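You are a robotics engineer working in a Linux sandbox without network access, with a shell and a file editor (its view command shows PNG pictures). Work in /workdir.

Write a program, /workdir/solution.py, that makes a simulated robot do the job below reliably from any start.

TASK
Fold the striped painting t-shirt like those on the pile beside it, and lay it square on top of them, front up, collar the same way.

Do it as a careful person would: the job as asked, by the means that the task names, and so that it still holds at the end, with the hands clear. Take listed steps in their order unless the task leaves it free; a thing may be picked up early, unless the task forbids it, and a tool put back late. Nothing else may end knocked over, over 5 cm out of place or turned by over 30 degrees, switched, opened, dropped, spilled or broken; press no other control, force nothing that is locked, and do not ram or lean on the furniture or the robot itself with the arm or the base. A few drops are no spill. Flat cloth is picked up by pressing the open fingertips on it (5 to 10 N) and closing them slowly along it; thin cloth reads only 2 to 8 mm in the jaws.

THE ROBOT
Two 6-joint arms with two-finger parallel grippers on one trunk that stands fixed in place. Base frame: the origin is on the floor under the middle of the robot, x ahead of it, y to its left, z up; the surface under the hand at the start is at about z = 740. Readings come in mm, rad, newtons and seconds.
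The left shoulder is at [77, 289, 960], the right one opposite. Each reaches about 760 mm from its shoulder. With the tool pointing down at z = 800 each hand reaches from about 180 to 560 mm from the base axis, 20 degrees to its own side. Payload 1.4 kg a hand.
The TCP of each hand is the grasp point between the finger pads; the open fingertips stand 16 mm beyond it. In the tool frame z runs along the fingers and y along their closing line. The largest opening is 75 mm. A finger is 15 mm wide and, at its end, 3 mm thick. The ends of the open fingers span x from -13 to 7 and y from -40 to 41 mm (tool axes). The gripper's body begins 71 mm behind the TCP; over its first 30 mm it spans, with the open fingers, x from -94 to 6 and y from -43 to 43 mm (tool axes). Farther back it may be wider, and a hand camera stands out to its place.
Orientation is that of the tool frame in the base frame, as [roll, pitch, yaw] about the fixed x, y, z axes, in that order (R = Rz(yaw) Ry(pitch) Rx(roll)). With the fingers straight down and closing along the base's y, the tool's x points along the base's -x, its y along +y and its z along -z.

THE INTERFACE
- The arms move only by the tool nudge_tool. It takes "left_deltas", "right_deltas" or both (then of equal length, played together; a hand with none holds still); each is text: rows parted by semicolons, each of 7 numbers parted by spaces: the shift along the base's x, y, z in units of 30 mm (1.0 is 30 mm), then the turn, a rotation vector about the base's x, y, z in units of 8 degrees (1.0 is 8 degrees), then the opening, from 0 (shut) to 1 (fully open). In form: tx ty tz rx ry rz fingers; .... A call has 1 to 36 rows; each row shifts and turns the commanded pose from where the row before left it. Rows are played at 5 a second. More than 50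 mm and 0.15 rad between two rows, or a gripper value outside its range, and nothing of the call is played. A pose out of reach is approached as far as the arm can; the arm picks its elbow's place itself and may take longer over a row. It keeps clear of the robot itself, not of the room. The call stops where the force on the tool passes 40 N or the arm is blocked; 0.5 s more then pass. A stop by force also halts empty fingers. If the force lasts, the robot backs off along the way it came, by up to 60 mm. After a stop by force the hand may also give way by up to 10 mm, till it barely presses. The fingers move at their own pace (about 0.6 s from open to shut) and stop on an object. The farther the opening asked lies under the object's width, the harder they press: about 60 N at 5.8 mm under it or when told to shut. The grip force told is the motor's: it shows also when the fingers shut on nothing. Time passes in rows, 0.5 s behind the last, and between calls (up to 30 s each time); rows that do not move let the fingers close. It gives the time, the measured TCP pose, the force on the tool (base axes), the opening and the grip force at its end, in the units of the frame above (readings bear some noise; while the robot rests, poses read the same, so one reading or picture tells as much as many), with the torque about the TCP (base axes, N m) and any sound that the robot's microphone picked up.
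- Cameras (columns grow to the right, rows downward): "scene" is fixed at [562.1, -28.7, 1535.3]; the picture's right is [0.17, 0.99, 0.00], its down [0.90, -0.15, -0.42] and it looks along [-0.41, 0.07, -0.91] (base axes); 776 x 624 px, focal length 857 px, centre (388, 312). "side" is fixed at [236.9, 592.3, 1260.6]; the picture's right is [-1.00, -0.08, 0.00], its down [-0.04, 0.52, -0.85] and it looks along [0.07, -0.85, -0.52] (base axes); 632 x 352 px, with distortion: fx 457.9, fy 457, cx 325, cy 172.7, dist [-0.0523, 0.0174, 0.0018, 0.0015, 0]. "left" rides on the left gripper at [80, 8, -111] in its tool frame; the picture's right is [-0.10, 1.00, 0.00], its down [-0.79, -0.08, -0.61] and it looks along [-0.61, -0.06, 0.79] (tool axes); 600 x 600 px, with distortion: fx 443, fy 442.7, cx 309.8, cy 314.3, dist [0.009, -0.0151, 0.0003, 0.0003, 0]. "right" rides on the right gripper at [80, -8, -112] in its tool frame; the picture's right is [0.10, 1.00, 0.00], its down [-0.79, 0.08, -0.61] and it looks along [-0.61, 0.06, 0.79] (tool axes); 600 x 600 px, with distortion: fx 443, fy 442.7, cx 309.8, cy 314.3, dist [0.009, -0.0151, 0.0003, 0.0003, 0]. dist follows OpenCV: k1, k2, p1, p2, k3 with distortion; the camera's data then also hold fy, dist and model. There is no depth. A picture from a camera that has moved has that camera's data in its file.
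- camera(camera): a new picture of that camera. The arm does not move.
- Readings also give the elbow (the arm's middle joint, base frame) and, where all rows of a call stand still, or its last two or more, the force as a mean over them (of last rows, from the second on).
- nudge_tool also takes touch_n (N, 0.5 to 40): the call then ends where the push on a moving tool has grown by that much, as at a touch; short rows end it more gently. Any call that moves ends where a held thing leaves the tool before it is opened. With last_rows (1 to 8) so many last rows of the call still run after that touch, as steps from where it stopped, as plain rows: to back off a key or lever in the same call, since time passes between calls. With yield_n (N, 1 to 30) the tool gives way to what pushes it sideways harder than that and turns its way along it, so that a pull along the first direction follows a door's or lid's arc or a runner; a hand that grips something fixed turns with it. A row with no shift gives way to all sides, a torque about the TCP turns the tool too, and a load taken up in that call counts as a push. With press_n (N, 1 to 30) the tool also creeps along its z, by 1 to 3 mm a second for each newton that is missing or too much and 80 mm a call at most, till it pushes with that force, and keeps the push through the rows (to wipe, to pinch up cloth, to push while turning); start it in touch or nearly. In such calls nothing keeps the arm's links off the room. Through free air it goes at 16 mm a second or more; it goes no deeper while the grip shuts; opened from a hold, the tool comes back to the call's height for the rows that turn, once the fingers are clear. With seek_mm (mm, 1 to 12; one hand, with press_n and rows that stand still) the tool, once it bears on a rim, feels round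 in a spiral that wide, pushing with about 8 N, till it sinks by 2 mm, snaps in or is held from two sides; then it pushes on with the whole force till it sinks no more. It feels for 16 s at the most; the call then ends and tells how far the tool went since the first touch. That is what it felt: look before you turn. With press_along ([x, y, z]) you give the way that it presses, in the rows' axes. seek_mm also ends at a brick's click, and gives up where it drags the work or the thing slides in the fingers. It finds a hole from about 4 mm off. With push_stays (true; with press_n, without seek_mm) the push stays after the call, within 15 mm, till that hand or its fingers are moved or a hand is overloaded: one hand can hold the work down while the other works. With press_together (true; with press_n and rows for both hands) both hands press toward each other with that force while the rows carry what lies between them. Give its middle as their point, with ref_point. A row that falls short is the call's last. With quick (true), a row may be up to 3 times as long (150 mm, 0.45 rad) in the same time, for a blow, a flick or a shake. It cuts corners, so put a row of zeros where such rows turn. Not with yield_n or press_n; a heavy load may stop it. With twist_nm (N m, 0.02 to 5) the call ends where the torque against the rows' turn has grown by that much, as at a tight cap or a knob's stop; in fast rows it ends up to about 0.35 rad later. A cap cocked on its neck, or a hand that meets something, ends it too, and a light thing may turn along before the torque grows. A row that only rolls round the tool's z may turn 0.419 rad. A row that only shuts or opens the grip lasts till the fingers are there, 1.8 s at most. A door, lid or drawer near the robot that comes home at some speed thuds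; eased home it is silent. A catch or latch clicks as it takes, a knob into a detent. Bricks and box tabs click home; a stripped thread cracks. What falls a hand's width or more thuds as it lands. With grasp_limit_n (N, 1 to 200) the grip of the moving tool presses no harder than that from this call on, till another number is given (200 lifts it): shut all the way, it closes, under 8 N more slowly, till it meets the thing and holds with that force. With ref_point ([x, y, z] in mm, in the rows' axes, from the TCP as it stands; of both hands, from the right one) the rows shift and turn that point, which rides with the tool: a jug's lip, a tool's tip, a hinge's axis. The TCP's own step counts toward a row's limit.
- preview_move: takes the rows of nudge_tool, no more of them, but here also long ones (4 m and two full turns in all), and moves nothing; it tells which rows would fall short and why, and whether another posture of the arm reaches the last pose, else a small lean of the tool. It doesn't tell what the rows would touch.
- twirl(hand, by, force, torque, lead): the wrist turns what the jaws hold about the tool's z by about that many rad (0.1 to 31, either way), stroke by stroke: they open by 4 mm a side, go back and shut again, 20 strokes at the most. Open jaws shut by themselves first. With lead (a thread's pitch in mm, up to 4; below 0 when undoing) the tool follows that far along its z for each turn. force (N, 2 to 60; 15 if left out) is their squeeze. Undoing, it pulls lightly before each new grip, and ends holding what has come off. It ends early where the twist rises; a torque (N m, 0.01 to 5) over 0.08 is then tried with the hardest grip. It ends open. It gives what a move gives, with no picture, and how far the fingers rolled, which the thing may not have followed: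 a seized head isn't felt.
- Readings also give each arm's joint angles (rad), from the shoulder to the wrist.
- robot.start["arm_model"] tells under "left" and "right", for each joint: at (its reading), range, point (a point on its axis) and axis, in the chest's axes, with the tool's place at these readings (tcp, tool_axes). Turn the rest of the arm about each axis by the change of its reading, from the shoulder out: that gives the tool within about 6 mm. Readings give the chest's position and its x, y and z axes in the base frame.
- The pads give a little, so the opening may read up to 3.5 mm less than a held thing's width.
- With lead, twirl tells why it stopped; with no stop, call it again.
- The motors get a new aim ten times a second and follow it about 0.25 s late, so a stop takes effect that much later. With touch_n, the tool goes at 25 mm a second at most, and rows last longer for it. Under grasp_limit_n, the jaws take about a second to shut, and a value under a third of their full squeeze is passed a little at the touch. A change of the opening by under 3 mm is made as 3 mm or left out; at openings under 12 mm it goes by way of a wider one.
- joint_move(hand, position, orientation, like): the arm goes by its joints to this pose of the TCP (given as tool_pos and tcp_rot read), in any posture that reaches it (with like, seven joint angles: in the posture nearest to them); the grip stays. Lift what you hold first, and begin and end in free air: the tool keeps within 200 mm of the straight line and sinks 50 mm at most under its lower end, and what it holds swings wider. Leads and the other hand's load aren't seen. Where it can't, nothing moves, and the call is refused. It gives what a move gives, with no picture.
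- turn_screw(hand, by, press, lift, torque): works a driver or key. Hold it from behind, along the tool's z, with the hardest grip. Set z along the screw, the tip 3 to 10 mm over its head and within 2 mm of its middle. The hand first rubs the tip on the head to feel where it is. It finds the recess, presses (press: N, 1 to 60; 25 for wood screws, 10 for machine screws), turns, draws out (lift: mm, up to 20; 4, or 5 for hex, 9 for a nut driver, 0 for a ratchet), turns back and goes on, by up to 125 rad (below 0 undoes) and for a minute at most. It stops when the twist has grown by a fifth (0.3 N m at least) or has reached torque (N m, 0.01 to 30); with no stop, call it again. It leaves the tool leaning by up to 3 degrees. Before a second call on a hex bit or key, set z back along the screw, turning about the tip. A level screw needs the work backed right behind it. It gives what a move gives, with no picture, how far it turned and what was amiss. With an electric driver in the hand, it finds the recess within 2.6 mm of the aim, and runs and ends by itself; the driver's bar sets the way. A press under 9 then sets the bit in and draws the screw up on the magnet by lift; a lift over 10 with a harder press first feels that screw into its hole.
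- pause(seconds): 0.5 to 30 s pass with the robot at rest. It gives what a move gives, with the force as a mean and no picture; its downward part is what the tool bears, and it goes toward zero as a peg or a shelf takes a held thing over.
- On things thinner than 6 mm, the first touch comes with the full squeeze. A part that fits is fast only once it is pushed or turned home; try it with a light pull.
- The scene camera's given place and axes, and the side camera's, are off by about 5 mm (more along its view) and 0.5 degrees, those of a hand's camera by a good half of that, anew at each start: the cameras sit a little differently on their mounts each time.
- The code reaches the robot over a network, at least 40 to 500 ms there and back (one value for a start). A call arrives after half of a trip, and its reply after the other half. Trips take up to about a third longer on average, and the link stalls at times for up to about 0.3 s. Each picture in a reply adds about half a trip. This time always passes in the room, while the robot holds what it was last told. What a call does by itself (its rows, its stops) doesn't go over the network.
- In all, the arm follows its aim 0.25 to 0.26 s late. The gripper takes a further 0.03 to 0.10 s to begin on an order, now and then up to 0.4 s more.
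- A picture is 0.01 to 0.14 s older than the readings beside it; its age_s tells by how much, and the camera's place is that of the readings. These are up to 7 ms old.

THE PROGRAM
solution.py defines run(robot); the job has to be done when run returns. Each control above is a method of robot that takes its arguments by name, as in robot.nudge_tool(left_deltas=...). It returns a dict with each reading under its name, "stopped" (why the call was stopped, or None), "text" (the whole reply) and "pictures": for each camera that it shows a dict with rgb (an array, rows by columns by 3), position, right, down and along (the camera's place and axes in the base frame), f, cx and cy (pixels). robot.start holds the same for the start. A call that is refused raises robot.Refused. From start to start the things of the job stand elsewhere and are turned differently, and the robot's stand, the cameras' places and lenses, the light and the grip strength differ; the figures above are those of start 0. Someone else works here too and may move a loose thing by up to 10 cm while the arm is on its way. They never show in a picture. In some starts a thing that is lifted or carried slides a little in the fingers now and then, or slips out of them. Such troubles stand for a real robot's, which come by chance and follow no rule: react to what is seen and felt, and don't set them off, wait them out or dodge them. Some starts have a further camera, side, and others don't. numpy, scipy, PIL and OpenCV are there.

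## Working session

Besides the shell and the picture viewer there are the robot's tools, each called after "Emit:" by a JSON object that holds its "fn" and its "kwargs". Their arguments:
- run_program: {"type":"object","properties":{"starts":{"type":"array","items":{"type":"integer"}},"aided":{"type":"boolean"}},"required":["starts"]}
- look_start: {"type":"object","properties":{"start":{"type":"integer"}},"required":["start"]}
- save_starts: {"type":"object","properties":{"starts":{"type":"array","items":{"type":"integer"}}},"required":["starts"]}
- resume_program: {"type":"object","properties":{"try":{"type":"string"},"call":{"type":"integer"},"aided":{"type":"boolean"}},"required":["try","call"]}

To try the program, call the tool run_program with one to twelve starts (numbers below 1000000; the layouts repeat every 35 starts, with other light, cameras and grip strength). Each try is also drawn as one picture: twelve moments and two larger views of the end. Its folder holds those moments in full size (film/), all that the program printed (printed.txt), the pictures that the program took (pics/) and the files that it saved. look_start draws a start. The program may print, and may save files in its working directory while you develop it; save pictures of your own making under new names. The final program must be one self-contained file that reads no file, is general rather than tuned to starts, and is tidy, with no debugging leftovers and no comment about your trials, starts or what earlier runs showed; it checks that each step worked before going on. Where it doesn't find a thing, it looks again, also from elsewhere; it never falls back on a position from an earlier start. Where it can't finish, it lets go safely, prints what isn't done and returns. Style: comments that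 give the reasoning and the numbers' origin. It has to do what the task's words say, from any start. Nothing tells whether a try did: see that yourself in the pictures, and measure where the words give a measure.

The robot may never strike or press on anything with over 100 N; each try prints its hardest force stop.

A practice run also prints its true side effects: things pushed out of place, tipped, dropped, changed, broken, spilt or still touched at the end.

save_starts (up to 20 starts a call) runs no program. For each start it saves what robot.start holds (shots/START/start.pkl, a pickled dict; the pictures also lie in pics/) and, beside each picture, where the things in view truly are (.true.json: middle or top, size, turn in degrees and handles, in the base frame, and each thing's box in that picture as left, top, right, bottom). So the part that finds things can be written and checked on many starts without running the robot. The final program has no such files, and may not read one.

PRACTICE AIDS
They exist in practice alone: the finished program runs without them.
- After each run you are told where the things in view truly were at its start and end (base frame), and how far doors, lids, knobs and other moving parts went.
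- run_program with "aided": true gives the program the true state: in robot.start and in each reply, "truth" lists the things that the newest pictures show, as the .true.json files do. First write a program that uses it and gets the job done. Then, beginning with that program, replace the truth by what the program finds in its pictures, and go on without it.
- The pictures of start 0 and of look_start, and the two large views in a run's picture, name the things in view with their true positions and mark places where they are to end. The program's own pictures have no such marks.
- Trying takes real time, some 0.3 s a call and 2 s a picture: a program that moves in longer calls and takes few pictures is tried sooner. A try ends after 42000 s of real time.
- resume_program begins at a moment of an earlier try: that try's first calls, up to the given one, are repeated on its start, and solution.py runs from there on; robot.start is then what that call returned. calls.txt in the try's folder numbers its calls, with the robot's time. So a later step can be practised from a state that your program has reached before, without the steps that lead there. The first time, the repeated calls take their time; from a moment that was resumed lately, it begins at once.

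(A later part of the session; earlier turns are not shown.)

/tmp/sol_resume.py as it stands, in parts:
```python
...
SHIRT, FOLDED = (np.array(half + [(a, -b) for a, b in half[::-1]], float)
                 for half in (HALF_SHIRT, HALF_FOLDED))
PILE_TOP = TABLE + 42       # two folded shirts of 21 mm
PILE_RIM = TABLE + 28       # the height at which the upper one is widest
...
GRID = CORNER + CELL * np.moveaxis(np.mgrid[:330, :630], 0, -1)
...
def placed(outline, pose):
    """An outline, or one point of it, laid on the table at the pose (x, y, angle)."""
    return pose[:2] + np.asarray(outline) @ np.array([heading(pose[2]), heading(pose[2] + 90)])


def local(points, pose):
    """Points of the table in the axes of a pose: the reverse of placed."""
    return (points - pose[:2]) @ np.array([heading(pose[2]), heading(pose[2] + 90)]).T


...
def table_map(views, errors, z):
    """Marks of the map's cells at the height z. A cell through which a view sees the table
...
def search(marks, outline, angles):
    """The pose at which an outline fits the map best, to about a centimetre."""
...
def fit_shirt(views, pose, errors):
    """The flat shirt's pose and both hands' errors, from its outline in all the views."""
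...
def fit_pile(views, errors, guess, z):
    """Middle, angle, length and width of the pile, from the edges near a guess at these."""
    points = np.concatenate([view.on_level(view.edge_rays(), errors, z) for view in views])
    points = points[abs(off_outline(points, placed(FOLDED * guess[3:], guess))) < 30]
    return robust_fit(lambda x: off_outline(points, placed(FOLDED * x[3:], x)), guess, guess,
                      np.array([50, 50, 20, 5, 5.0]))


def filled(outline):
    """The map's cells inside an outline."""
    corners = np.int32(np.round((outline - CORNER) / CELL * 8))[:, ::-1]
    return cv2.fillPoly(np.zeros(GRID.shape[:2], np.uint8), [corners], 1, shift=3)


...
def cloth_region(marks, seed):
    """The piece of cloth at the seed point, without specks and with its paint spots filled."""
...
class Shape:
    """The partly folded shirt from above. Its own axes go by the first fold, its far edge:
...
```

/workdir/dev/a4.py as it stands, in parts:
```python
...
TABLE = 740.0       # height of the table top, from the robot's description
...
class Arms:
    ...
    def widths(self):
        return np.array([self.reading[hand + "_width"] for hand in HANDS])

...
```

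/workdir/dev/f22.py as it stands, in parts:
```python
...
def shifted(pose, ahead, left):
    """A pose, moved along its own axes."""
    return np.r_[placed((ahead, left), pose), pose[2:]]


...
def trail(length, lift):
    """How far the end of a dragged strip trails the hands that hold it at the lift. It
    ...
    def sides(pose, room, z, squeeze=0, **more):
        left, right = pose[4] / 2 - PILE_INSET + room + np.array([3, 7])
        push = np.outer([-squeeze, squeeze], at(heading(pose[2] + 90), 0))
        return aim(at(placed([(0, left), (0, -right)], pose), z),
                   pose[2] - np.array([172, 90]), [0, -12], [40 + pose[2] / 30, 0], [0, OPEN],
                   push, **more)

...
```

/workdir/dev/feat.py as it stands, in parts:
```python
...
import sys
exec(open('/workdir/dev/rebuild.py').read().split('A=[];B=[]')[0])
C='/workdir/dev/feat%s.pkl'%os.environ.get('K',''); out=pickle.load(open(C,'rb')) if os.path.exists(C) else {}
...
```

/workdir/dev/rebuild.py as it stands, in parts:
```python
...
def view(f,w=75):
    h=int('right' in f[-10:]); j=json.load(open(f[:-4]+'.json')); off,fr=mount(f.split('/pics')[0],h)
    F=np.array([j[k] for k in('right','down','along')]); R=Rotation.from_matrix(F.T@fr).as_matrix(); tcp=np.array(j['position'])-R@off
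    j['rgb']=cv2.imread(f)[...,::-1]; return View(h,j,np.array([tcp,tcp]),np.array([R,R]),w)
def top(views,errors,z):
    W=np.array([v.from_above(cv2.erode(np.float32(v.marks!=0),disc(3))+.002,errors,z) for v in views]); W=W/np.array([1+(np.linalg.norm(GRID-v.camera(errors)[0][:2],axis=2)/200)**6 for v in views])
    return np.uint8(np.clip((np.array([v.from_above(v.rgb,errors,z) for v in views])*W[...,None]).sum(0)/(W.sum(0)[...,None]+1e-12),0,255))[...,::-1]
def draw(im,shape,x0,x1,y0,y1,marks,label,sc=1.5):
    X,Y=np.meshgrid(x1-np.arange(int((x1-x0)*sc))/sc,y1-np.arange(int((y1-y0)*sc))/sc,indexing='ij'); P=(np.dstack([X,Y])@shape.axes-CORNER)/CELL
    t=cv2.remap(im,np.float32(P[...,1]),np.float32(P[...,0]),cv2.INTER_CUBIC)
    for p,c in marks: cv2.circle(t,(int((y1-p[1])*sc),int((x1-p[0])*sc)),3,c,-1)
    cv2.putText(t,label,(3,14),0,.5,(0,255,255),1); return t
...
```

View /tmp/c2.png

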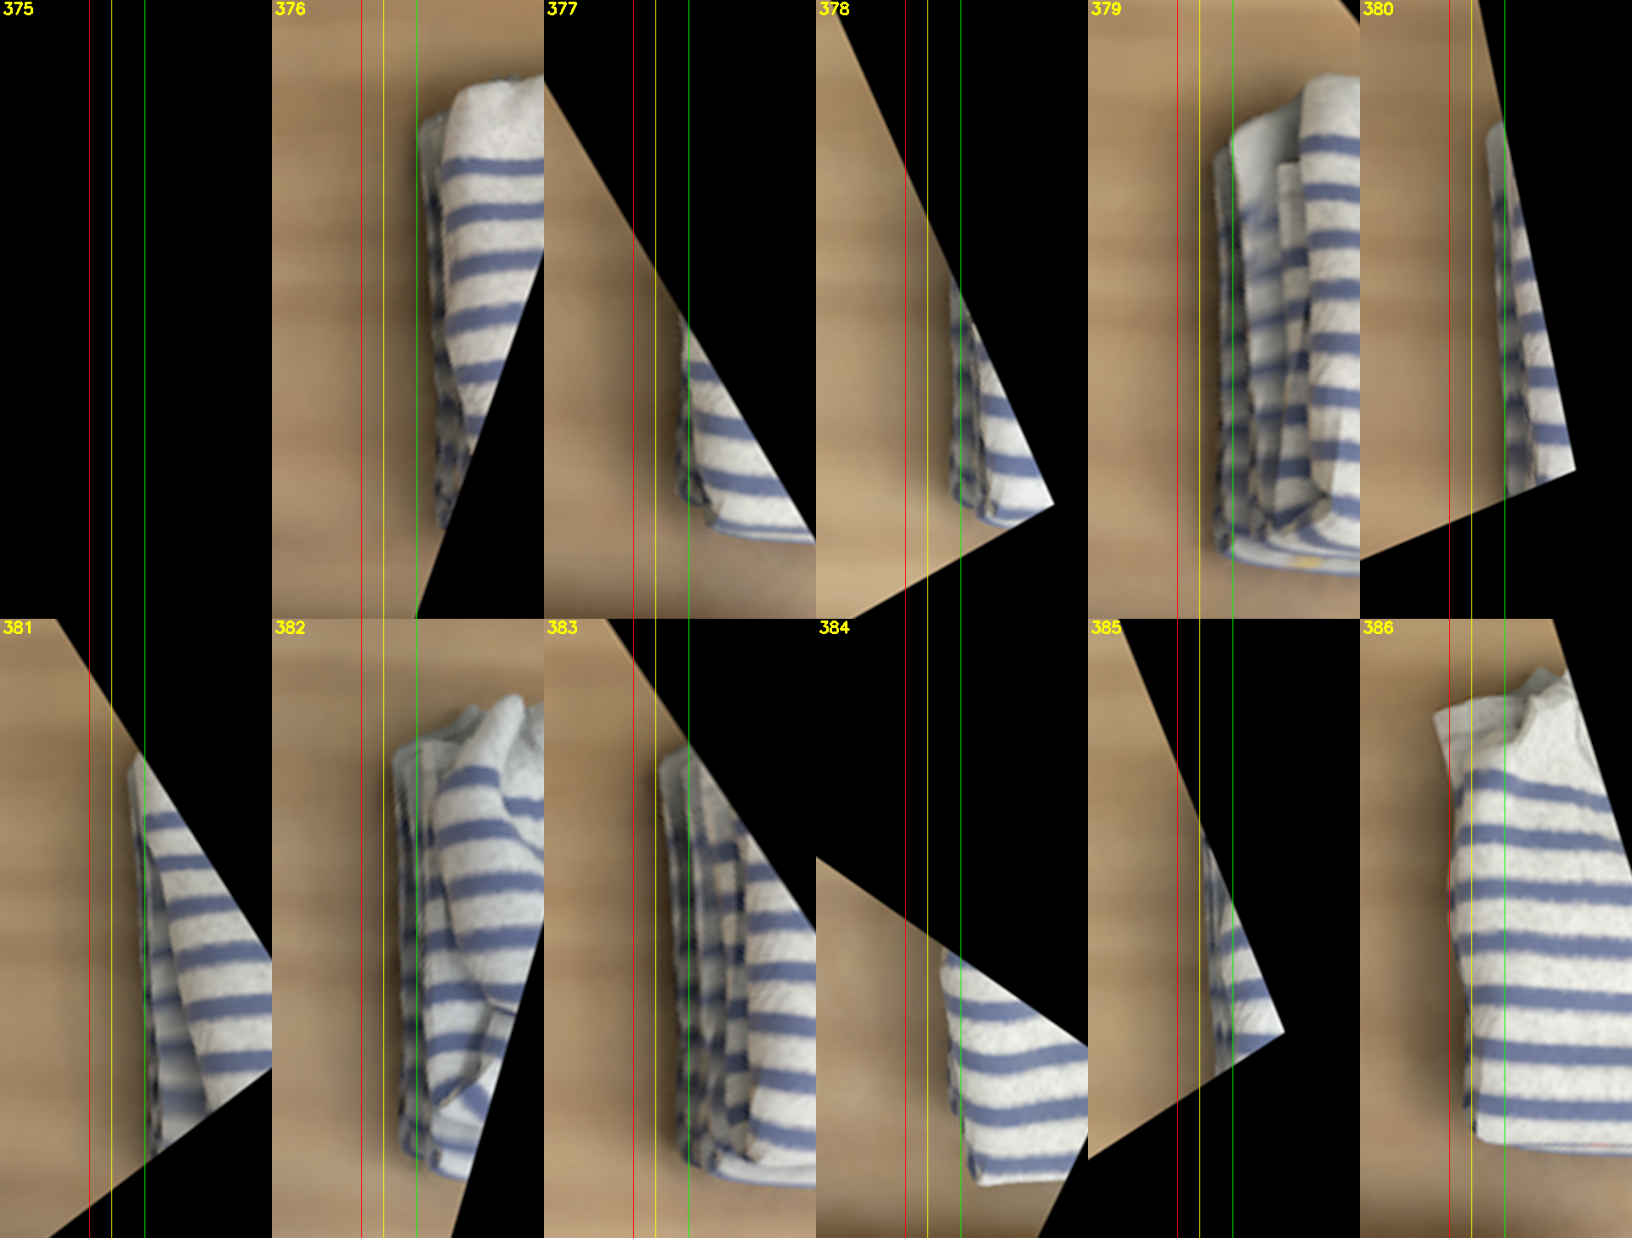

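View /tmp/b.png

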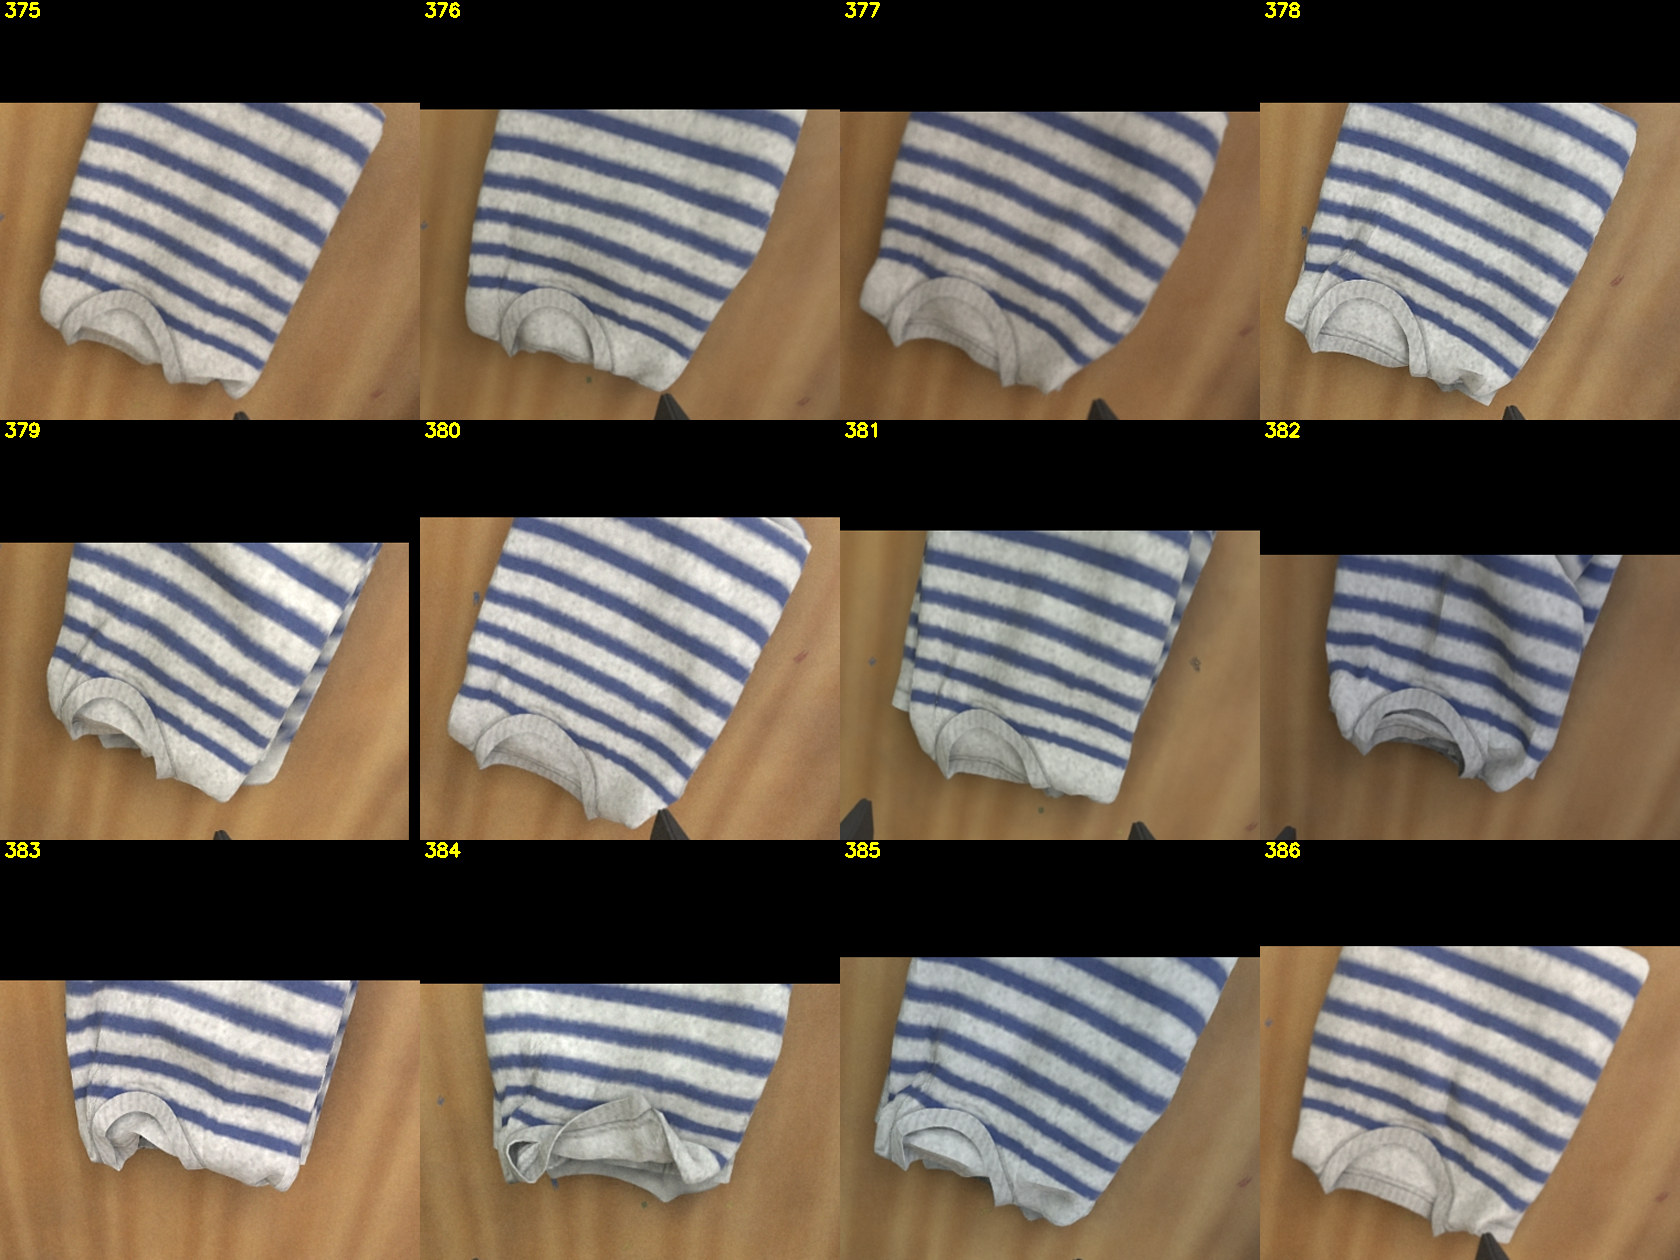

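```bash
cd /workdir; python3 - <<'E'
import json,glob,cv2,numpy as np
d='runs/040_start386'
j=json.load(open(d+'/pics/000_scene.json'))
P=np.array(j['position']); R=np.array([j[k] for k in('right','down','along')]); K=np.array([[j['f'],0,j['cx']],[0,j.get('fy',j['f']),j['cy']],[0,0,1]])
print(P,R,K)
s0=cv2.imread(d+'/pics/000_scene.png'); e=cv2.imread(sorted(glob.glob(d+'/film/11_*.png'))[0])
A=np.array([[.641,0,70.79],[0,.641,.026]])
def warp(im,x,y,z,aff):
    sc=3; X,Y=np.meshgrid(150-np.arange(900)/sc,160-np.arange(600)/sc,indexing='ij')
    W=np.dstack([x+X,y+Y,0*X+z]).reshape(-1,3)
    uv=cv2.projectPoints((W-P)@R.T,np.zeros(3),np.zeros(3),K,np.array(j.get('dist') or [0.]*5))[0].reshape(900,600,2)
    if aff: uv=uv@A[:,:2].T+A[:,2]
    o=cv2.remap(im,np.float32(uv[...,0]),np.float32(uv[...,1]),cv2.INTER_CUBIC); o=np.uint8(255*(o/255)**.7)
    for m,c in((0,(0,255,0)),(15,(0,255,255)),(25,(0,0,255))): cv2.line(o,(int((160-94.5-m)*sc),0),(int((160-94.5-m)*sc),900),c,1)
    return o
cv2.imwrite('/tmp/d.png',np.hstack([warp(s0,330,-425,772,False),warp(e,328,-431,790,True),warp(e,328,-431,797,True)]))
E
```

```text
[ 236.5  -58.2 1579.6] [[ 0.349  -0.9371  0.    ]
 [-0.9304 -0.3465 -0.1191]
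 [ 0.1116  0.0416 -0.9929]] [[857.2   0.  388. ]
 [  0.  857.2 312. ]
 [  0.    0.    1. ]]
```

View /tmp/d.png

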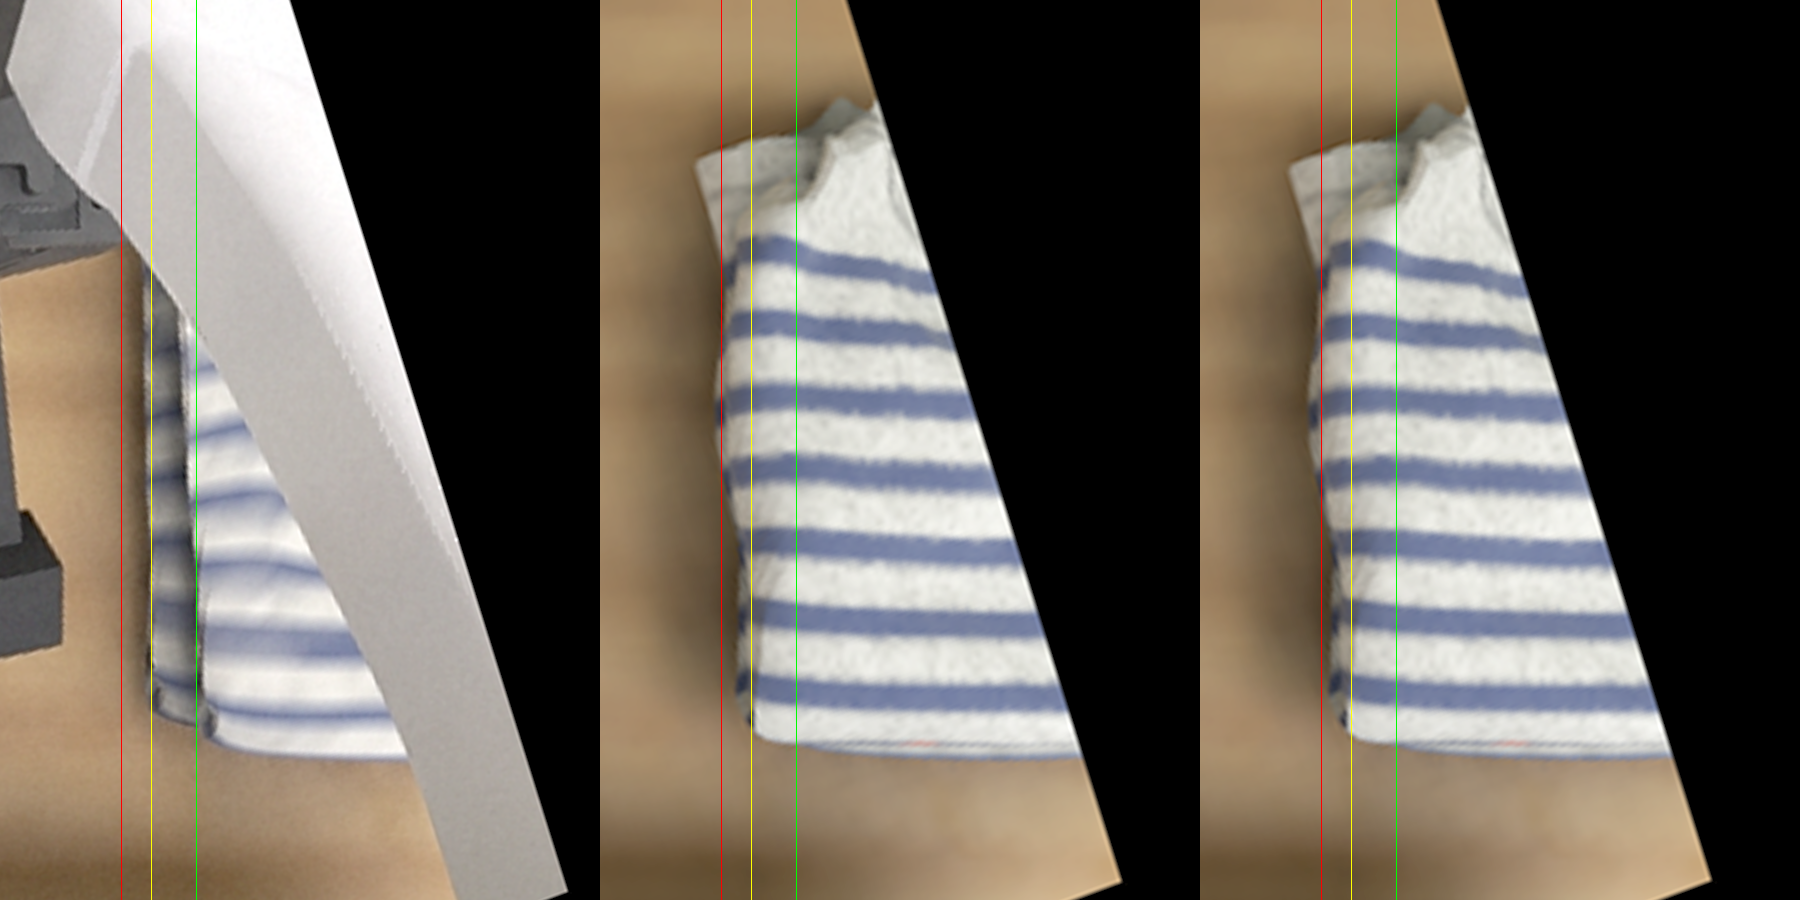

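View /workdir/runs/040_start386/film.png

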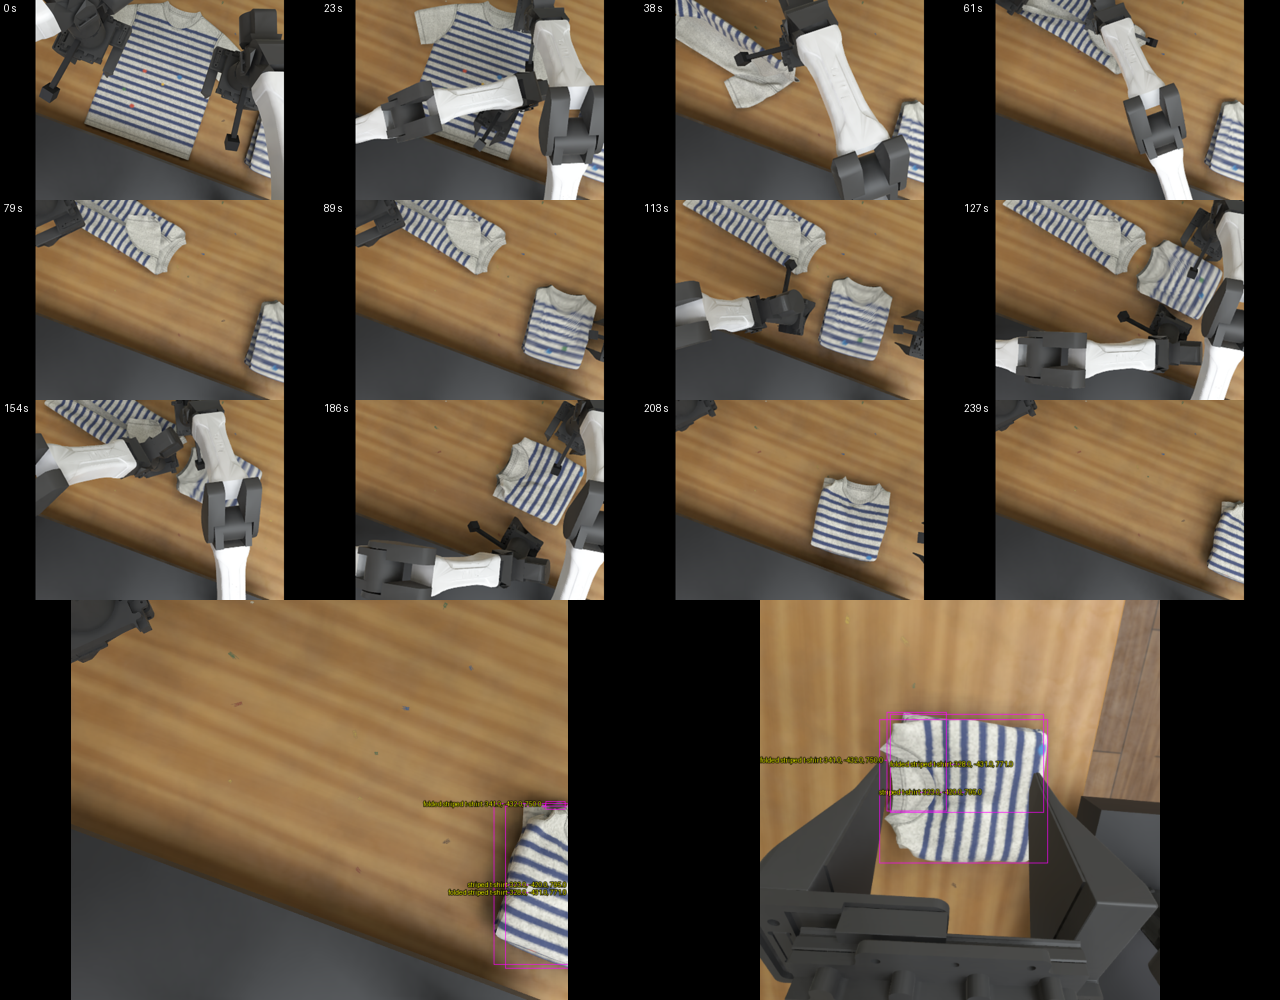

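```bash
cd /workdir; cat dev/rebuild.py; sed -n 95,125p runs/040_start386/calls.txt | cut -c1-200; ls runs/040_start386/pics | grep png | tr '\n' ' '; nproc
```

```text
"""rebuild.py RUNDIRS: surveys of a tidy run from its pictures -> /tmp/a.png, /tmp/b.png"""
import sys,glob,json,cv2,numpy as np,re,pickle,os
src=open('/workdir/dev/final_v3.py').read().replace("        self.marks = (cloth","        self.rgb = rgb\n        self.marks = (cloth")
ns={}; exec(src,ns); globals().update({k:v for k,v in ns.items() if not k.startswith('__')})
np.set_printoptions(suppress=True,precision=1,linewidth=200)
S0=pickle.load(open('/workdir/shots/0/start.pkl','rb'))
def mount(d,h):
    s=pickle.load(open('/workdir/shots/%d/start.pkl'%(int(d.split('start')[-1])%35),'rb')); n=HANDS[h]; p=s['pictures'][n]
    R=Rotation.from_euler('xyz',s[n+'_tcp_rot']).as_matrix()
    return (np.array(p['position'])-s[n+'_tool_pos'])@R, np.array([p[k] for k in('right','down','along')])@R
def view(f,w=75):
    h=int('right' in f[-10:]); j=json.load(open(f[:-4]+'.json')); off,fr=mount(f.split('/pics')[0],h)
    F=np.array([j[k] for k in('right','down','along')]); R=Rotation.from_matrix(F.T@fr).as_matrix(); tcp=np.array(j['position'])-R@off
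    j['rgb']=cv2.imread(f)[...,::-1]; return View(h,j,np.array([tcp,tcp]),np.array([R,R]),w)
def top(views,errors,z):
    W=np.array([v.from_above(cv2.erode(np.float32(v.marks!=0),disc(3))+.002,errors,z) for v in views]); W=W/np.array([1+(np.linalg.norm(GRID-v.camera(errors)[0][:2],axis=2)/200)**6 for v in views])
    return np.uint8(np.clip((np.array([v.from_above(v.rgb,errors,z) for v in views])*W[...,None]).sum(0)/(W.sum(0)[...,None]+1e-12),0,255))[...,::-1]
def draw(im,shape,x0,x1,y0,y1,marks,label,sc=1.5):
    X,Y=np.meshgrid(x1-np.arange(int((x1-x0)*sc))/sc,y1-np.arange(int((y1-y0)*sc))/sc,indexing='ij'); P=(np.dstack([X,Y])@shape.axes-CORNER)/CELL
    t=cv2.remap(im,np.float32(P[...,1]),np.float32(P[...,0]),cv2.INTER_CUBIC)
    for p,c in marks: cv2.circle(t,(int((y1-p[1])*sc),int((x1-p[0])*sc)),3,c,-1)
    cv2.putText(t,label,(3,14),0,.5,(0,255,255),1); return t
A=[];B=[]
for d in sys.argv[1:]:
    F=sorted(f for f in glob.glob(d+'/pics/*.png') if not f.split('/')[-1].startswith('000'))
    groups=[]; # left+right pairs
    for i,f in enumerate(F):
        if f.endswith('left.png'): groups.append((f,F[i+1]))
    z=[json.load(open(g[0][:-4]+'.json'))['position'][2] for g in groups]
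    tips=[view(g[0]).tcp[2] for g in groups]; hov=[i for i,t in enumerate(tips) if t<830]
    cal=[view(f) for g in groups[hov[0]-3:hov[0]] for f in g]; E=np.zeros((2,12))
    pose=search(table_map(cal[:2],E,TABLE+2),SHIRT,range(-180,180,6)); pose,E=fit_shirt(cal,*fit_shirt(cal,pose,E)); pose,E=fit_shirt(cal+[view(f,46) for f in groups[hov[0]]],pose,E)
    out=[]
    for k in (hov[-2],hov[-1]):
        vs=[view(f,w) for g,w in zip(groups[k-2:k],(0,75)) for f in g]; m=table_map(vs,E,TABLE+7); m[GRID[...,1]<-200]=-1
        out.append((Shape(cloth_region(m,np.array([510,170.])),-13),top(vs,E,TABLE+8)))
    (s,im),(t,im2)=out
    o=s.points@[-1,-.25]; cuff=s.points[o>o.max()-3].mean(0); far=s.sides(s.ends.mean())[1]
    A.append(draw(im,s,far-350,far+15,s.ends[0]-15,s.ends[0]+270,[(cuff,(0,0,255))],d[-3:],1.1))
    c=t.corners(0); c0=c.copy(); c[:,1]=c[:,1].mean()+np.array([7,4]); inw=heading(t.angle+np.array([-45,42])+90).T
    e=np.array([t.edge(p,i) for p,i in zip(c@t.axes,inw)]); far2=t.sides(t.ends.mean())[1]
    g=(e+25*inw)@t.axes.T; e=e@t.axes.T
    print(d[-3:],'cuff',cuff-[far,s.ends[0]],'hemw %.0f'%s.widths()[-1],'| cornersY',c0[:,1]-t.ends[0],'moved',np.linalg.norm(e-c,axis=1),'widths',t.widths(),'near',[int(far2-t.sides(t.ends[0]+y)[0]) for y in (25,35,45,60,80,100)])
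    B.append(draw(im2,t,far2-205,far2+15,t.ends[0]-15,t.ends[0]+220,[(p,(0,0,255)) for p in c]+[(p,(0,255,0)) for p in e]+[(p,(255,0,255)) for p in g],d[-3:],2))
for L,f,n in ((A,'/tmp/a.png',6),(B,'/tmp/b.png',4)):
    h=min(i.shape[0] for i in L); w=min(i.shape[1] for i in L); L=[i[:h,:w] for i in L]
    while len(L)%n: L.append(0*L[0])
    cv2.imwrite(f,np.vstack([np.hstack(L[i:i+n]) for i in range(0,len(L),n)]))
95 160.4 s nudge_tool
96 160.7 s preview_move
97 164.8 s nudge_tool
98 165.0 s preview_move
99 166.9 s nudge_tool
100 167.1 s preview_move
101 169.6 s nudge_tool
102 172.2 s nudge_tool
103 172.4 s camera
104 173.8 s nudge_tool
105 174.0 s camera
106 175.5 s nudge_tool
107 175.6 s camera
108 176.7 s nudge_tool
109 178.1 s nudge_tool
110 178.3 s camera
111 179.7 s nudge_tool
112 179.8 s camera
113 180.4 s preview_move
114 186.4 s nudge_tool
115 186.6 s preview_move
116 187.9 s nudge_tool
117 188.1 s preview_move
118 189.3 s nudge_tool
119 189.5 s preview_move
120 190.8 s nudge_tool
121 191.1 s preview_move
122 193.7 s nudge_tool
123 194.0 s preview_move
124 196.6 s nudge_tool
125 196.8 s preview_move
000_left.png 000_right.png 000_scene.png 000_side.png 002_left.png 003_right.png 006_left.png 007_right.png 009_left.png 010_right.png 014_right.png 016_right.png 020_left.png 021_right.png 032_left.png 033_right.png 035_left.png 036_right.png 038_left.png 039_right.png 046_left.png 047_right.png 050_left.png 051_right.png 055_right.png 057_right.png 076_right.png 078_right.png 100_right.png 102_right.png 105_left.png 106_right.png 115_right.png 125_right.png 128_right.png 130_right.png 133_right.png 135_right.png 159_right.png 161_right.png 177_right.png 179_right.png 2
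```

```bash
cd /workdir; cat > dev/swing.py <<'E'
"""swing.py RUNDIRS: what hem_swing saw in a tidy run -> /tmp/s_<start>.png"""
import sys
exec(open('/workdir/dev/rebuild.py').read().split('A=[];B=[]')[0].replace('final_v3','final_v5'))
for d in sys.argv[1:]:
    F=sorted(f for f in glob.glob(d+'/pics/*.png') if not f.split('/')[-1].startswith('000'))
    groups=[(f,F[i+1]) for i,f in enumerate(F) if f.endswith('left.png')]
    tips=[view(g[0]).tcp[2] for g in groups]; hov=[i for i,t in enumerate(tips) if t<830]
    cal=[view(f) for g in groups[hov[0]-3:hov[0]] for f in g]; E=np.zeros((2,12))
    pose=search(table_map(cal[:2],E,TABLE+2),SHIRT,range(-180,180,6)); pose,E=fit_shirt(cal,*fit_shirt(cal,pose,E)); pose,E=fit_shirt(cal+[view(f,46) for f in groups[hov[0]]],pose,E)
    k=hov[-1]; vs=[view(f,w) for g,w in zip(groups[k-2:k],(0,75)) for f in g]; m=table_map(vs,E,TABLE+7); m[GRID[...,1]<-200]=-1
    t=Shape(cloth_region(m,np.array([510,170.])),-13); im2=top(vs,E,TABLE+8)
    i=F.index(groups[k][0]); pv=[view(f) for f in F[i-2:i]]
    mid=t.sides(t.ends.mean()).mean(); goal=np.r_[[mid,t.ends[0]-26-114]@t.axes,t.angle+90,228,188]
    pile=fit_pile(pv,E,fit_pile(pv,E,goal,PILE_RIM),PILE_RIM); off=np.r_[t.axes@(pile-goal)[:2],pile[2]-goal[2]]
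    pile=shifted(pile,np.clip(1.5*(np.ptp(t.ends)-440),-7,11),0)
    length=np.ptp(t.ends)-45; exp=np.array([pile[3]/2-105+trail(length,PILE_TOP+148-TABLE),7-t.widths()[-1]/2])
    v=view(F[i+2],3); marks=table_map([v],E,TABLE+7); region=cloth_region(marks,placed(exp+[-40,45],pile))
    along,across=local(GRID[region>0],pile).T; end=along[abs(across+45)<30].max(initial=0); far=across[abs(along-end+35)<15].min(initial=0)
    beside=marks[filled(placed([(end-b,far-o) for b,o in((20,5),(50,5),(50,15),(20,15))],pile))>0]
    print(d[-3:],F[i+2][-13:],'len',np.ptp(t.ends).round(),'w',t.widths(),'pileoff',off,'end-exp %.0f swing %.0f beside %.2f'%(end-exp[0],far-exp[1],beside.mean()),flush=True)
    im=cv2.resize(cv2.imread(F[i+2]),(280,280)); cv2.putText(im,d[-3:],(3,16),0,.6,(0,255,255),2)
    far2=t.sides(t.ends.mean())[1]; st=draw(im2,t,far2-205,far2+15,t.ends[0]-15,t.ends[0]+265,[],'',1)
    cv2.imwrite('/tmp/s_%s.png'%d[-3:],np.vstack([im,cv2.resize(st,(280,220))]))
E
time (ls -d runs/040_* runs/039_* | OMP_NUM_THREADS=1 OPENBLAS_NUM_THREADS=1 timeout 400 xargs -P2 -n12 python3 dev/swing.py | sort)
python3 - <<E
import cv2,numpy as np
L=[cv2.imread('/tmp/s_%d.png'%s) for s in range(375,387)]
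cv2.imwrite('/tmp/a.png',np.vstack([np.hstack(L[:6]),np.hstack(L[6:])]))
E
```

```text
363 132_right.png len 437.0 w [173.3 173.  174.6 177.4 175.7] pileoff [-2.2 -6.3  1.4] end-exp 22 swing 8 beside -1.00
364 128_right.png len 439.0 w [154.  154.3 161.1 163.7 162.8] pileoff [-1.7 -6.1  2.6] end-exp 6 swing 17 beside -1.00
365 134_right.png len 429.0 w [180.9 171.8 162.1 169.2 159.2] pileoff [ -1.3 -13.6   0.7] end-exp 2 swing -17 beside -1.00
366 135_right.png len 441.0 w [162.9 162.4 164.  165.7 164.6] pileoff [ 3.6 -2.7  1.5] end-exp 5 swing -13 beside -1.00
367 144_right.png len 441.0 w [170.2 161.2 155.7 168.3 173.4] pileoff [-1.3 -0.1  2. ] end-exp 0 swing -13 beside -1.00
368 113_right.png len 438.0 w [178.1 162.4 165.7 169.  167.2] pileoff [ 1.4 -6.1  4.4] end-exp 19 swing -3 beside -1.00
369 109_right.png len 440.0 w [179.4 166.8 168.5 169.7 167. ] pileoff [ 1.5 -4.2  2. ] end-exp 13 swing -7 beside -1.00
370 153_right.png len 434.0 w [172.8 159.7 166.8 171.1 174.7] pileoff [-1.8 -2.3  0.7] end-exp 8 swing -7 beside -1.00
371 136_right.png len 435.0 w [171.4 160.2 160.5 165.4 163.3] pileoff [1.3 0.5 0.9] end-exp 8 swing 15 beside -1.00
372 128_right.png len 444.0 w [186.3 174.6 172.2 174.2 177.1] pileoff [-10.1  -0.3   0.7] end-exp -4 swing -15 beside -1.00
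373 113_right.png len 445.0 w [173.2 169.  172.  175.2 171.7] pileoff [-4.2 -7.   2. ] end-exp 0 swing 4 beside -1.00
374 155_right.png len 442.0 w [177.1 176.8 178.  182.3 175.1] pileoff [-5.8 -3.6  1.1] end-exp 12 swing -4 beside -1.00
375 121_right.png len 441.0 w [179.5 166.9 166.4 166.9 153.7] pileoff [ 0.4 -5.3  1.4] end-exp 4 swing -15 beside -1.00
376 107_right.png len 442.0 w [178.4 169.8 166.3 165.9 162. ] pileoff [ -2.4 -10.5   2.8] end-exp -3 swing -7 beside -1.00
377 128_right.png len 446.0 w [175.2 169.4 169.9 170.6 162.7] pileoff [-7.   8.1  0.6] end-exp 2 swing 11 beside -1.00
378 112_right.png len 440.0 w [179.3 174.5 175.8 177.7 179.7] pileoff [ -3.  -13.7   0.9] end-exp 10 swing 7 beside -1.00
379 179_right.png len 439.0 w [168.9 161.6 167.3 166.4 164.9] pileoff [-1.1  3.6  3.7] end-exp -8 swing -2 beside -1.00
380 111_right.png len 442.0 w [182.4 170.4 169.3 173.7 167.5] pileoff [-5.6 11.2  0.8] end-exp 5 swing -3 beside -1.00
381 165_right.png len 430.0 w [176.7 159.2 157.3 165.  164.6] pileoff [ -2.2 -11.2   2.7] end-exp -4 swing -31 beside -1.00
382 114_right.png len 438.0 w [162.4 163.1 163.3 169.1 168.2] pileoff [ 2.8 -3.9  3.8] end-exp 9 swing -17 beside -1.00
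383 127_right.png len 443.0 w [176.1 164.7 163.6 163.8 160.5] pileoff [-1.1  0.5  3. ] end-exp 6 swing -15 beside -1.00
384 151_right.png len 440.0 w [175.3 171.3 174.2 181.6 182.1] pileoff [-3.7 -2.9  0.5] end-exp 3 swing -7 beside -1.00
385 128_right.png len 440.0 w [171.8 170.7 174.8 174.4 168.6] pileoff [-1. -9.  1.] end-exp 11 swing -2 beside -1.00
386 115_right.png len 448.0 w [168.1 161.2 154.9 163.9 156.7] pileoff [-3.2 -1.4  2.1] end-exp -5 swing -14 beside -1.00
real	0m40.161s
user	1m18.227s
sys	0m0.817s
```

View /tmp/a.png

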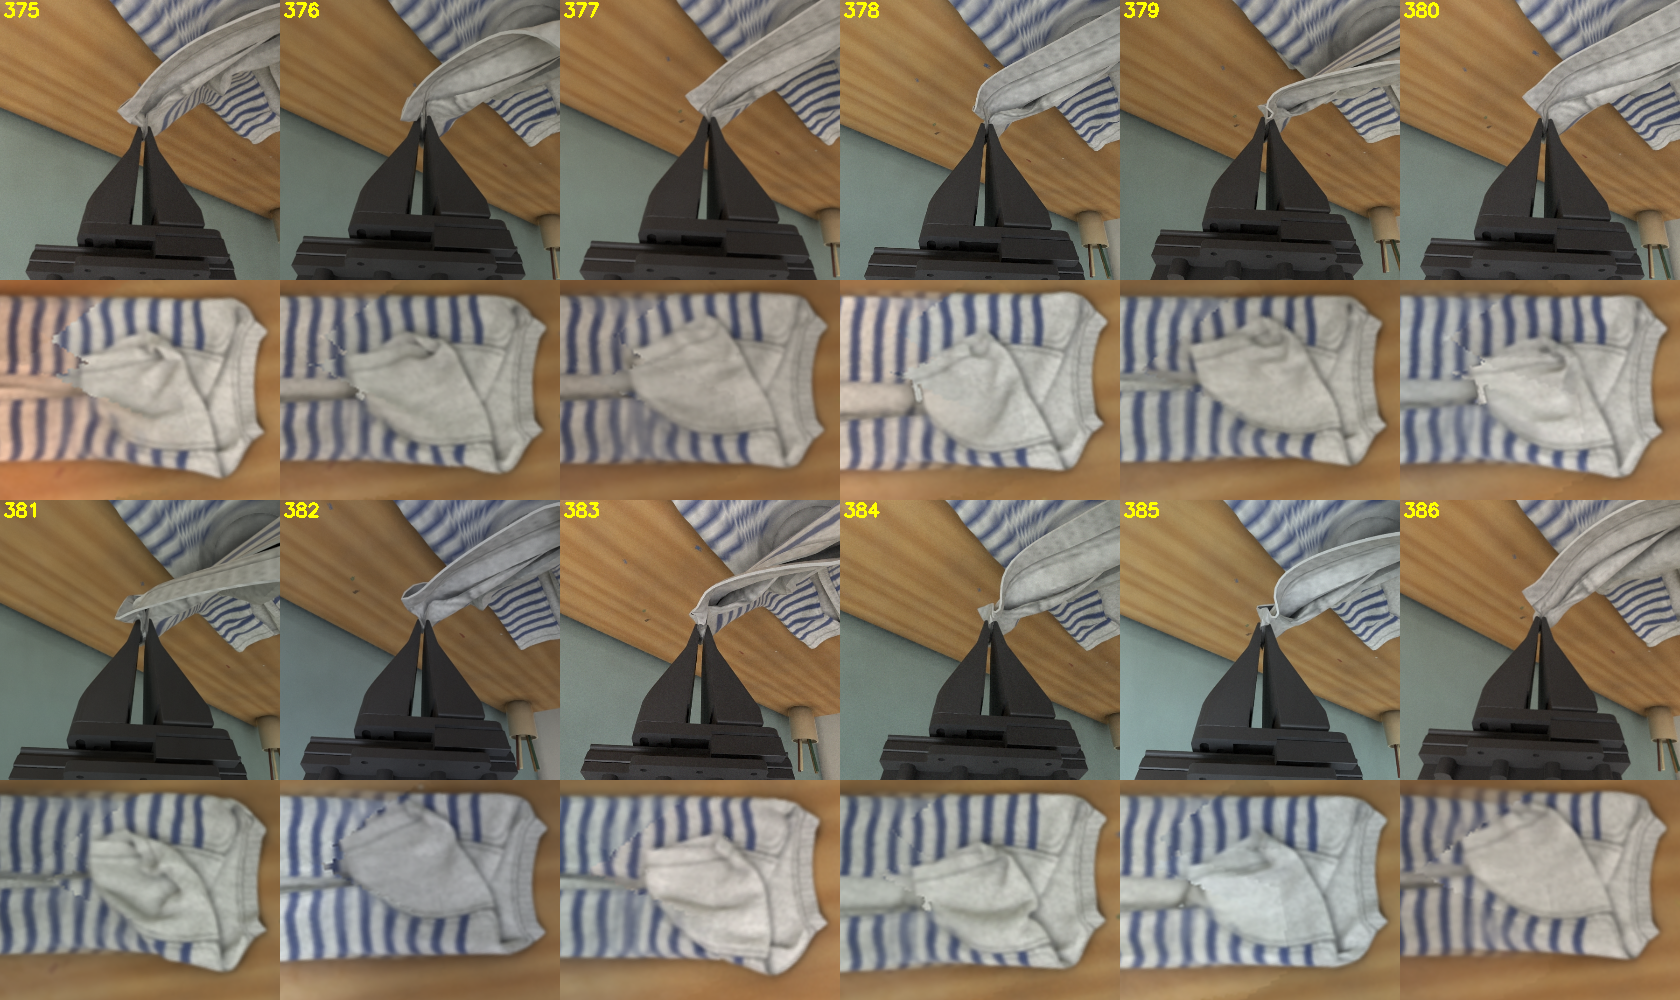

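```bash
cd /workdir; cat > dev/second.py <<'E'
"""second.py RUNDIRS: the shirt before and after the second fold"""
import sys
exec(open('/workdir/dev/rebuild.py').read().split('A=[];B=[]')[0].replace('final_v3','final_v5'))
for d in sys.argv[1:]:
    F=sorted(f for f in glob.glob(d+'/pics/*.png') if not f.split('/')[-1].startswith('000'))
    groups=[(f,F[i+1]) for i,f in enumerate(F) if f.endswith('left.png')]
    tips=[view(g[0]).tcp[2] for g in groups]; hov=[i for i,t in enumerate(tips) if t<830]
    cal=[view(f) for g in groups[hov[0]-3:hov[0]] for f in g]; E=np.zeros((2,12))
    pose=search(table_map(cal[:2],E,TABLE+2),SHIRT,range(-180,180,6)); pose,E=fit_shirt(cal,*fit_shirt(cal,pose,E)); pose,E=fit_shirt(cal+[view(f,46) for f in groups[hov[0]]],pose,E)
    out=[]
    for k in (hov[-2],hov[-1]):
        vs=[view(f,w) for g,w in zip(groups[k-2:k],(0,75)) for f in g]; m=table_map(vs,E,TABLE+7); m[GRID[...,1]<-200]=-1
        out.append((Shape(cloth_region(m,np.array([510,170.])),-13),top(vs,E,TABLE+8)))
    (s,im),(t,im2)=out
    o=s.points@[-1,-.25]; cuff=s.points[o>o.max()-3].mean(0); far=s.sides(cuff[1])[1]
    turn=np.clip(cuff[1]-s.ends[0]-108,0,45); far2=t.sides(t.ends.mean())[1]
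    print(d[-3:],'reach %.0f along %.0f turn %.0f hemw %.0f'%(far-cuff[0],cuff[1]-s.ends[0],turn,s.widths()[-1]),'w',t.widths(),[int(np.ptp(t.sides(t.ends[0]+y))) for y in (60,80,100,130,160)],flush=True)
    a=draw(im,s,far-350,far+15,s.ends[0]-15,s.ends[0]+265,[(cuff,(0,0,255))],d[-3:],.75); b=draw(im2,t,far2-205,far2+15,t.ends[0]-15,t.ends[0]+265,[],'',.75)
    cv2.imwrite('/tmp/s_%s.png'%d[-3:],np.vstack([cv2.resize(a,(210,274)),cv2.resize(b,(210,165))]))
E
ls -d runs/040_* runs/039_* | OMP_NUM_THREADS=1 OPENBLAS_NUM_THREADS=1 timeout 400 xargs -P2 -n12 python3 dev/second.py | sort
python3 - <<E
import cv2,numpy as np
L=[cv2.imread('/tmp/s_%d.png'%s) for s in range(363,387)]
cv2.imwrite('/tmp/a.png',np.vstack([np.hstack(L[i:i+8]) for i in (0,8,16)]))
E
```

```text
363 reach 323 along 111 turn 3 hemw 244 w [173.3 173.  174.6 177.4 175.7] [173, 172, 171, 173, 167]
364 reach 323 along 129 turn 21 hemw 240 w [154.  154.3 161.1 163.7 162.8] [153, 152, 151, 153, 154]
365 reach 288 along 157 turn 45 hemw 235 w [180.9 171.8 162.1 169.2 159.2] [181, 181, 182, 174, 162]
366 reach 325 along 112 turn 4 hemw 248 w [162.9 162.4 164.  165.7 164.6] [163, 164, 162, 162, 161]
367 reach 313 along 123 turn 15 hemw 252 w [170.2 161.2 155.7 168.3 173.4] [167, 165, 164, 162, 160]
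368 reach 326 along 125 turn 17 hemw 241 w [178.1 162.4 165.7 169.  167.2] [178, 170, 169, 166, 161]
369 reach 320 along 118 turn 10 hemw 238 w [179.4 166.8 168.5 169.7 167. ] [179, 174, 171, 170, 164]
370 reach 319 along 139 turn 31 hemw 240 w [172.8 159.7 166.8 171.1 174.7] [172, 164, 163, 160, 158]
371 reach 317 along 132 turn 24 hemw 236 w [171.4 160.2 160.5 165.4 163.3] [169, 165, 162, 161, 160]
372 reach 311 along 130 turn 22 hemw 228 w [186.3 174.6 172.2 174.2 177.1] [185, 181, 177, 177, 173]
373 reach 324 along 116 turn 8 hemw 233 w [173.2 169.  172.  175.2 171.7] [172, 171, 169, 169, 166]
374 reach 324 along 114 turn 6 hemw 238 w [177.1 176.8 178.  182.3 175.1] [177, 176, 175, 175, 175]
375 reach 320 along 125 turn 17 hemw 232 w [179.5 166.9 166.4 166.9 153.7] [179, 173, 172, 168, 164]
376 reach 320 along 128 turn 20 hemw 233 w [178.4 169.8 166.3 165.9 162. ] [177, 174, 171, 171, 167]
377 reach 330 along 119 turn 11 hemw 232 w [175.2 169.4 169.9 170.6 162.7] [174, 172, 171, 170, 169]
378 reach 318 along 115 turn 7 hemw 232 w [179.3 174.5 175.8 177.7 179.7] [178, 174, 175, 175, 170]
379 reach 321 along 118 turn 10 hemw 255 w [168.9 161.6 167.3 166.4 164.9] [167, 164, 161, 161, 159]
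380 reach 321 along 127 turn 19 hemw 226 w [182.4 170.4 169.3 173.7 167.5] [182, 179, 175, 171, 168]
381 reach 313 along 138 turn 30 hemw 252 w [176.7 159.2 157.3 165.  164.6] [176, 173, 169, 160, 153]
382 reach 330 along 119 turn 11 hemw 239 w [162.4 163.1 163.3 169.1 168.2] [162, 162, 163, 164, 156]
383 reach 313 along 127 turn 19 hemw 251 w [176.1 164.7 163.6 163.8 160.5] [176, 172, 168, 164, 162]
384 reach 315 along 120 turn 12 hemw 240 w [175.3 171.3 174.2 181.6 182.1] [175, 174, 173, 171, 170]
385 reach 318 along 105 turn 0 hemw 242 w [171.8 170.7 174.8 174.4 168.6] [171, 171, 170, 170, 170]
386 reach 325 along 126 turn 18 hemw 225 w [168.1 161.2 154.9 163.9 156.7] [166, 164, 162, 160, 149]
```

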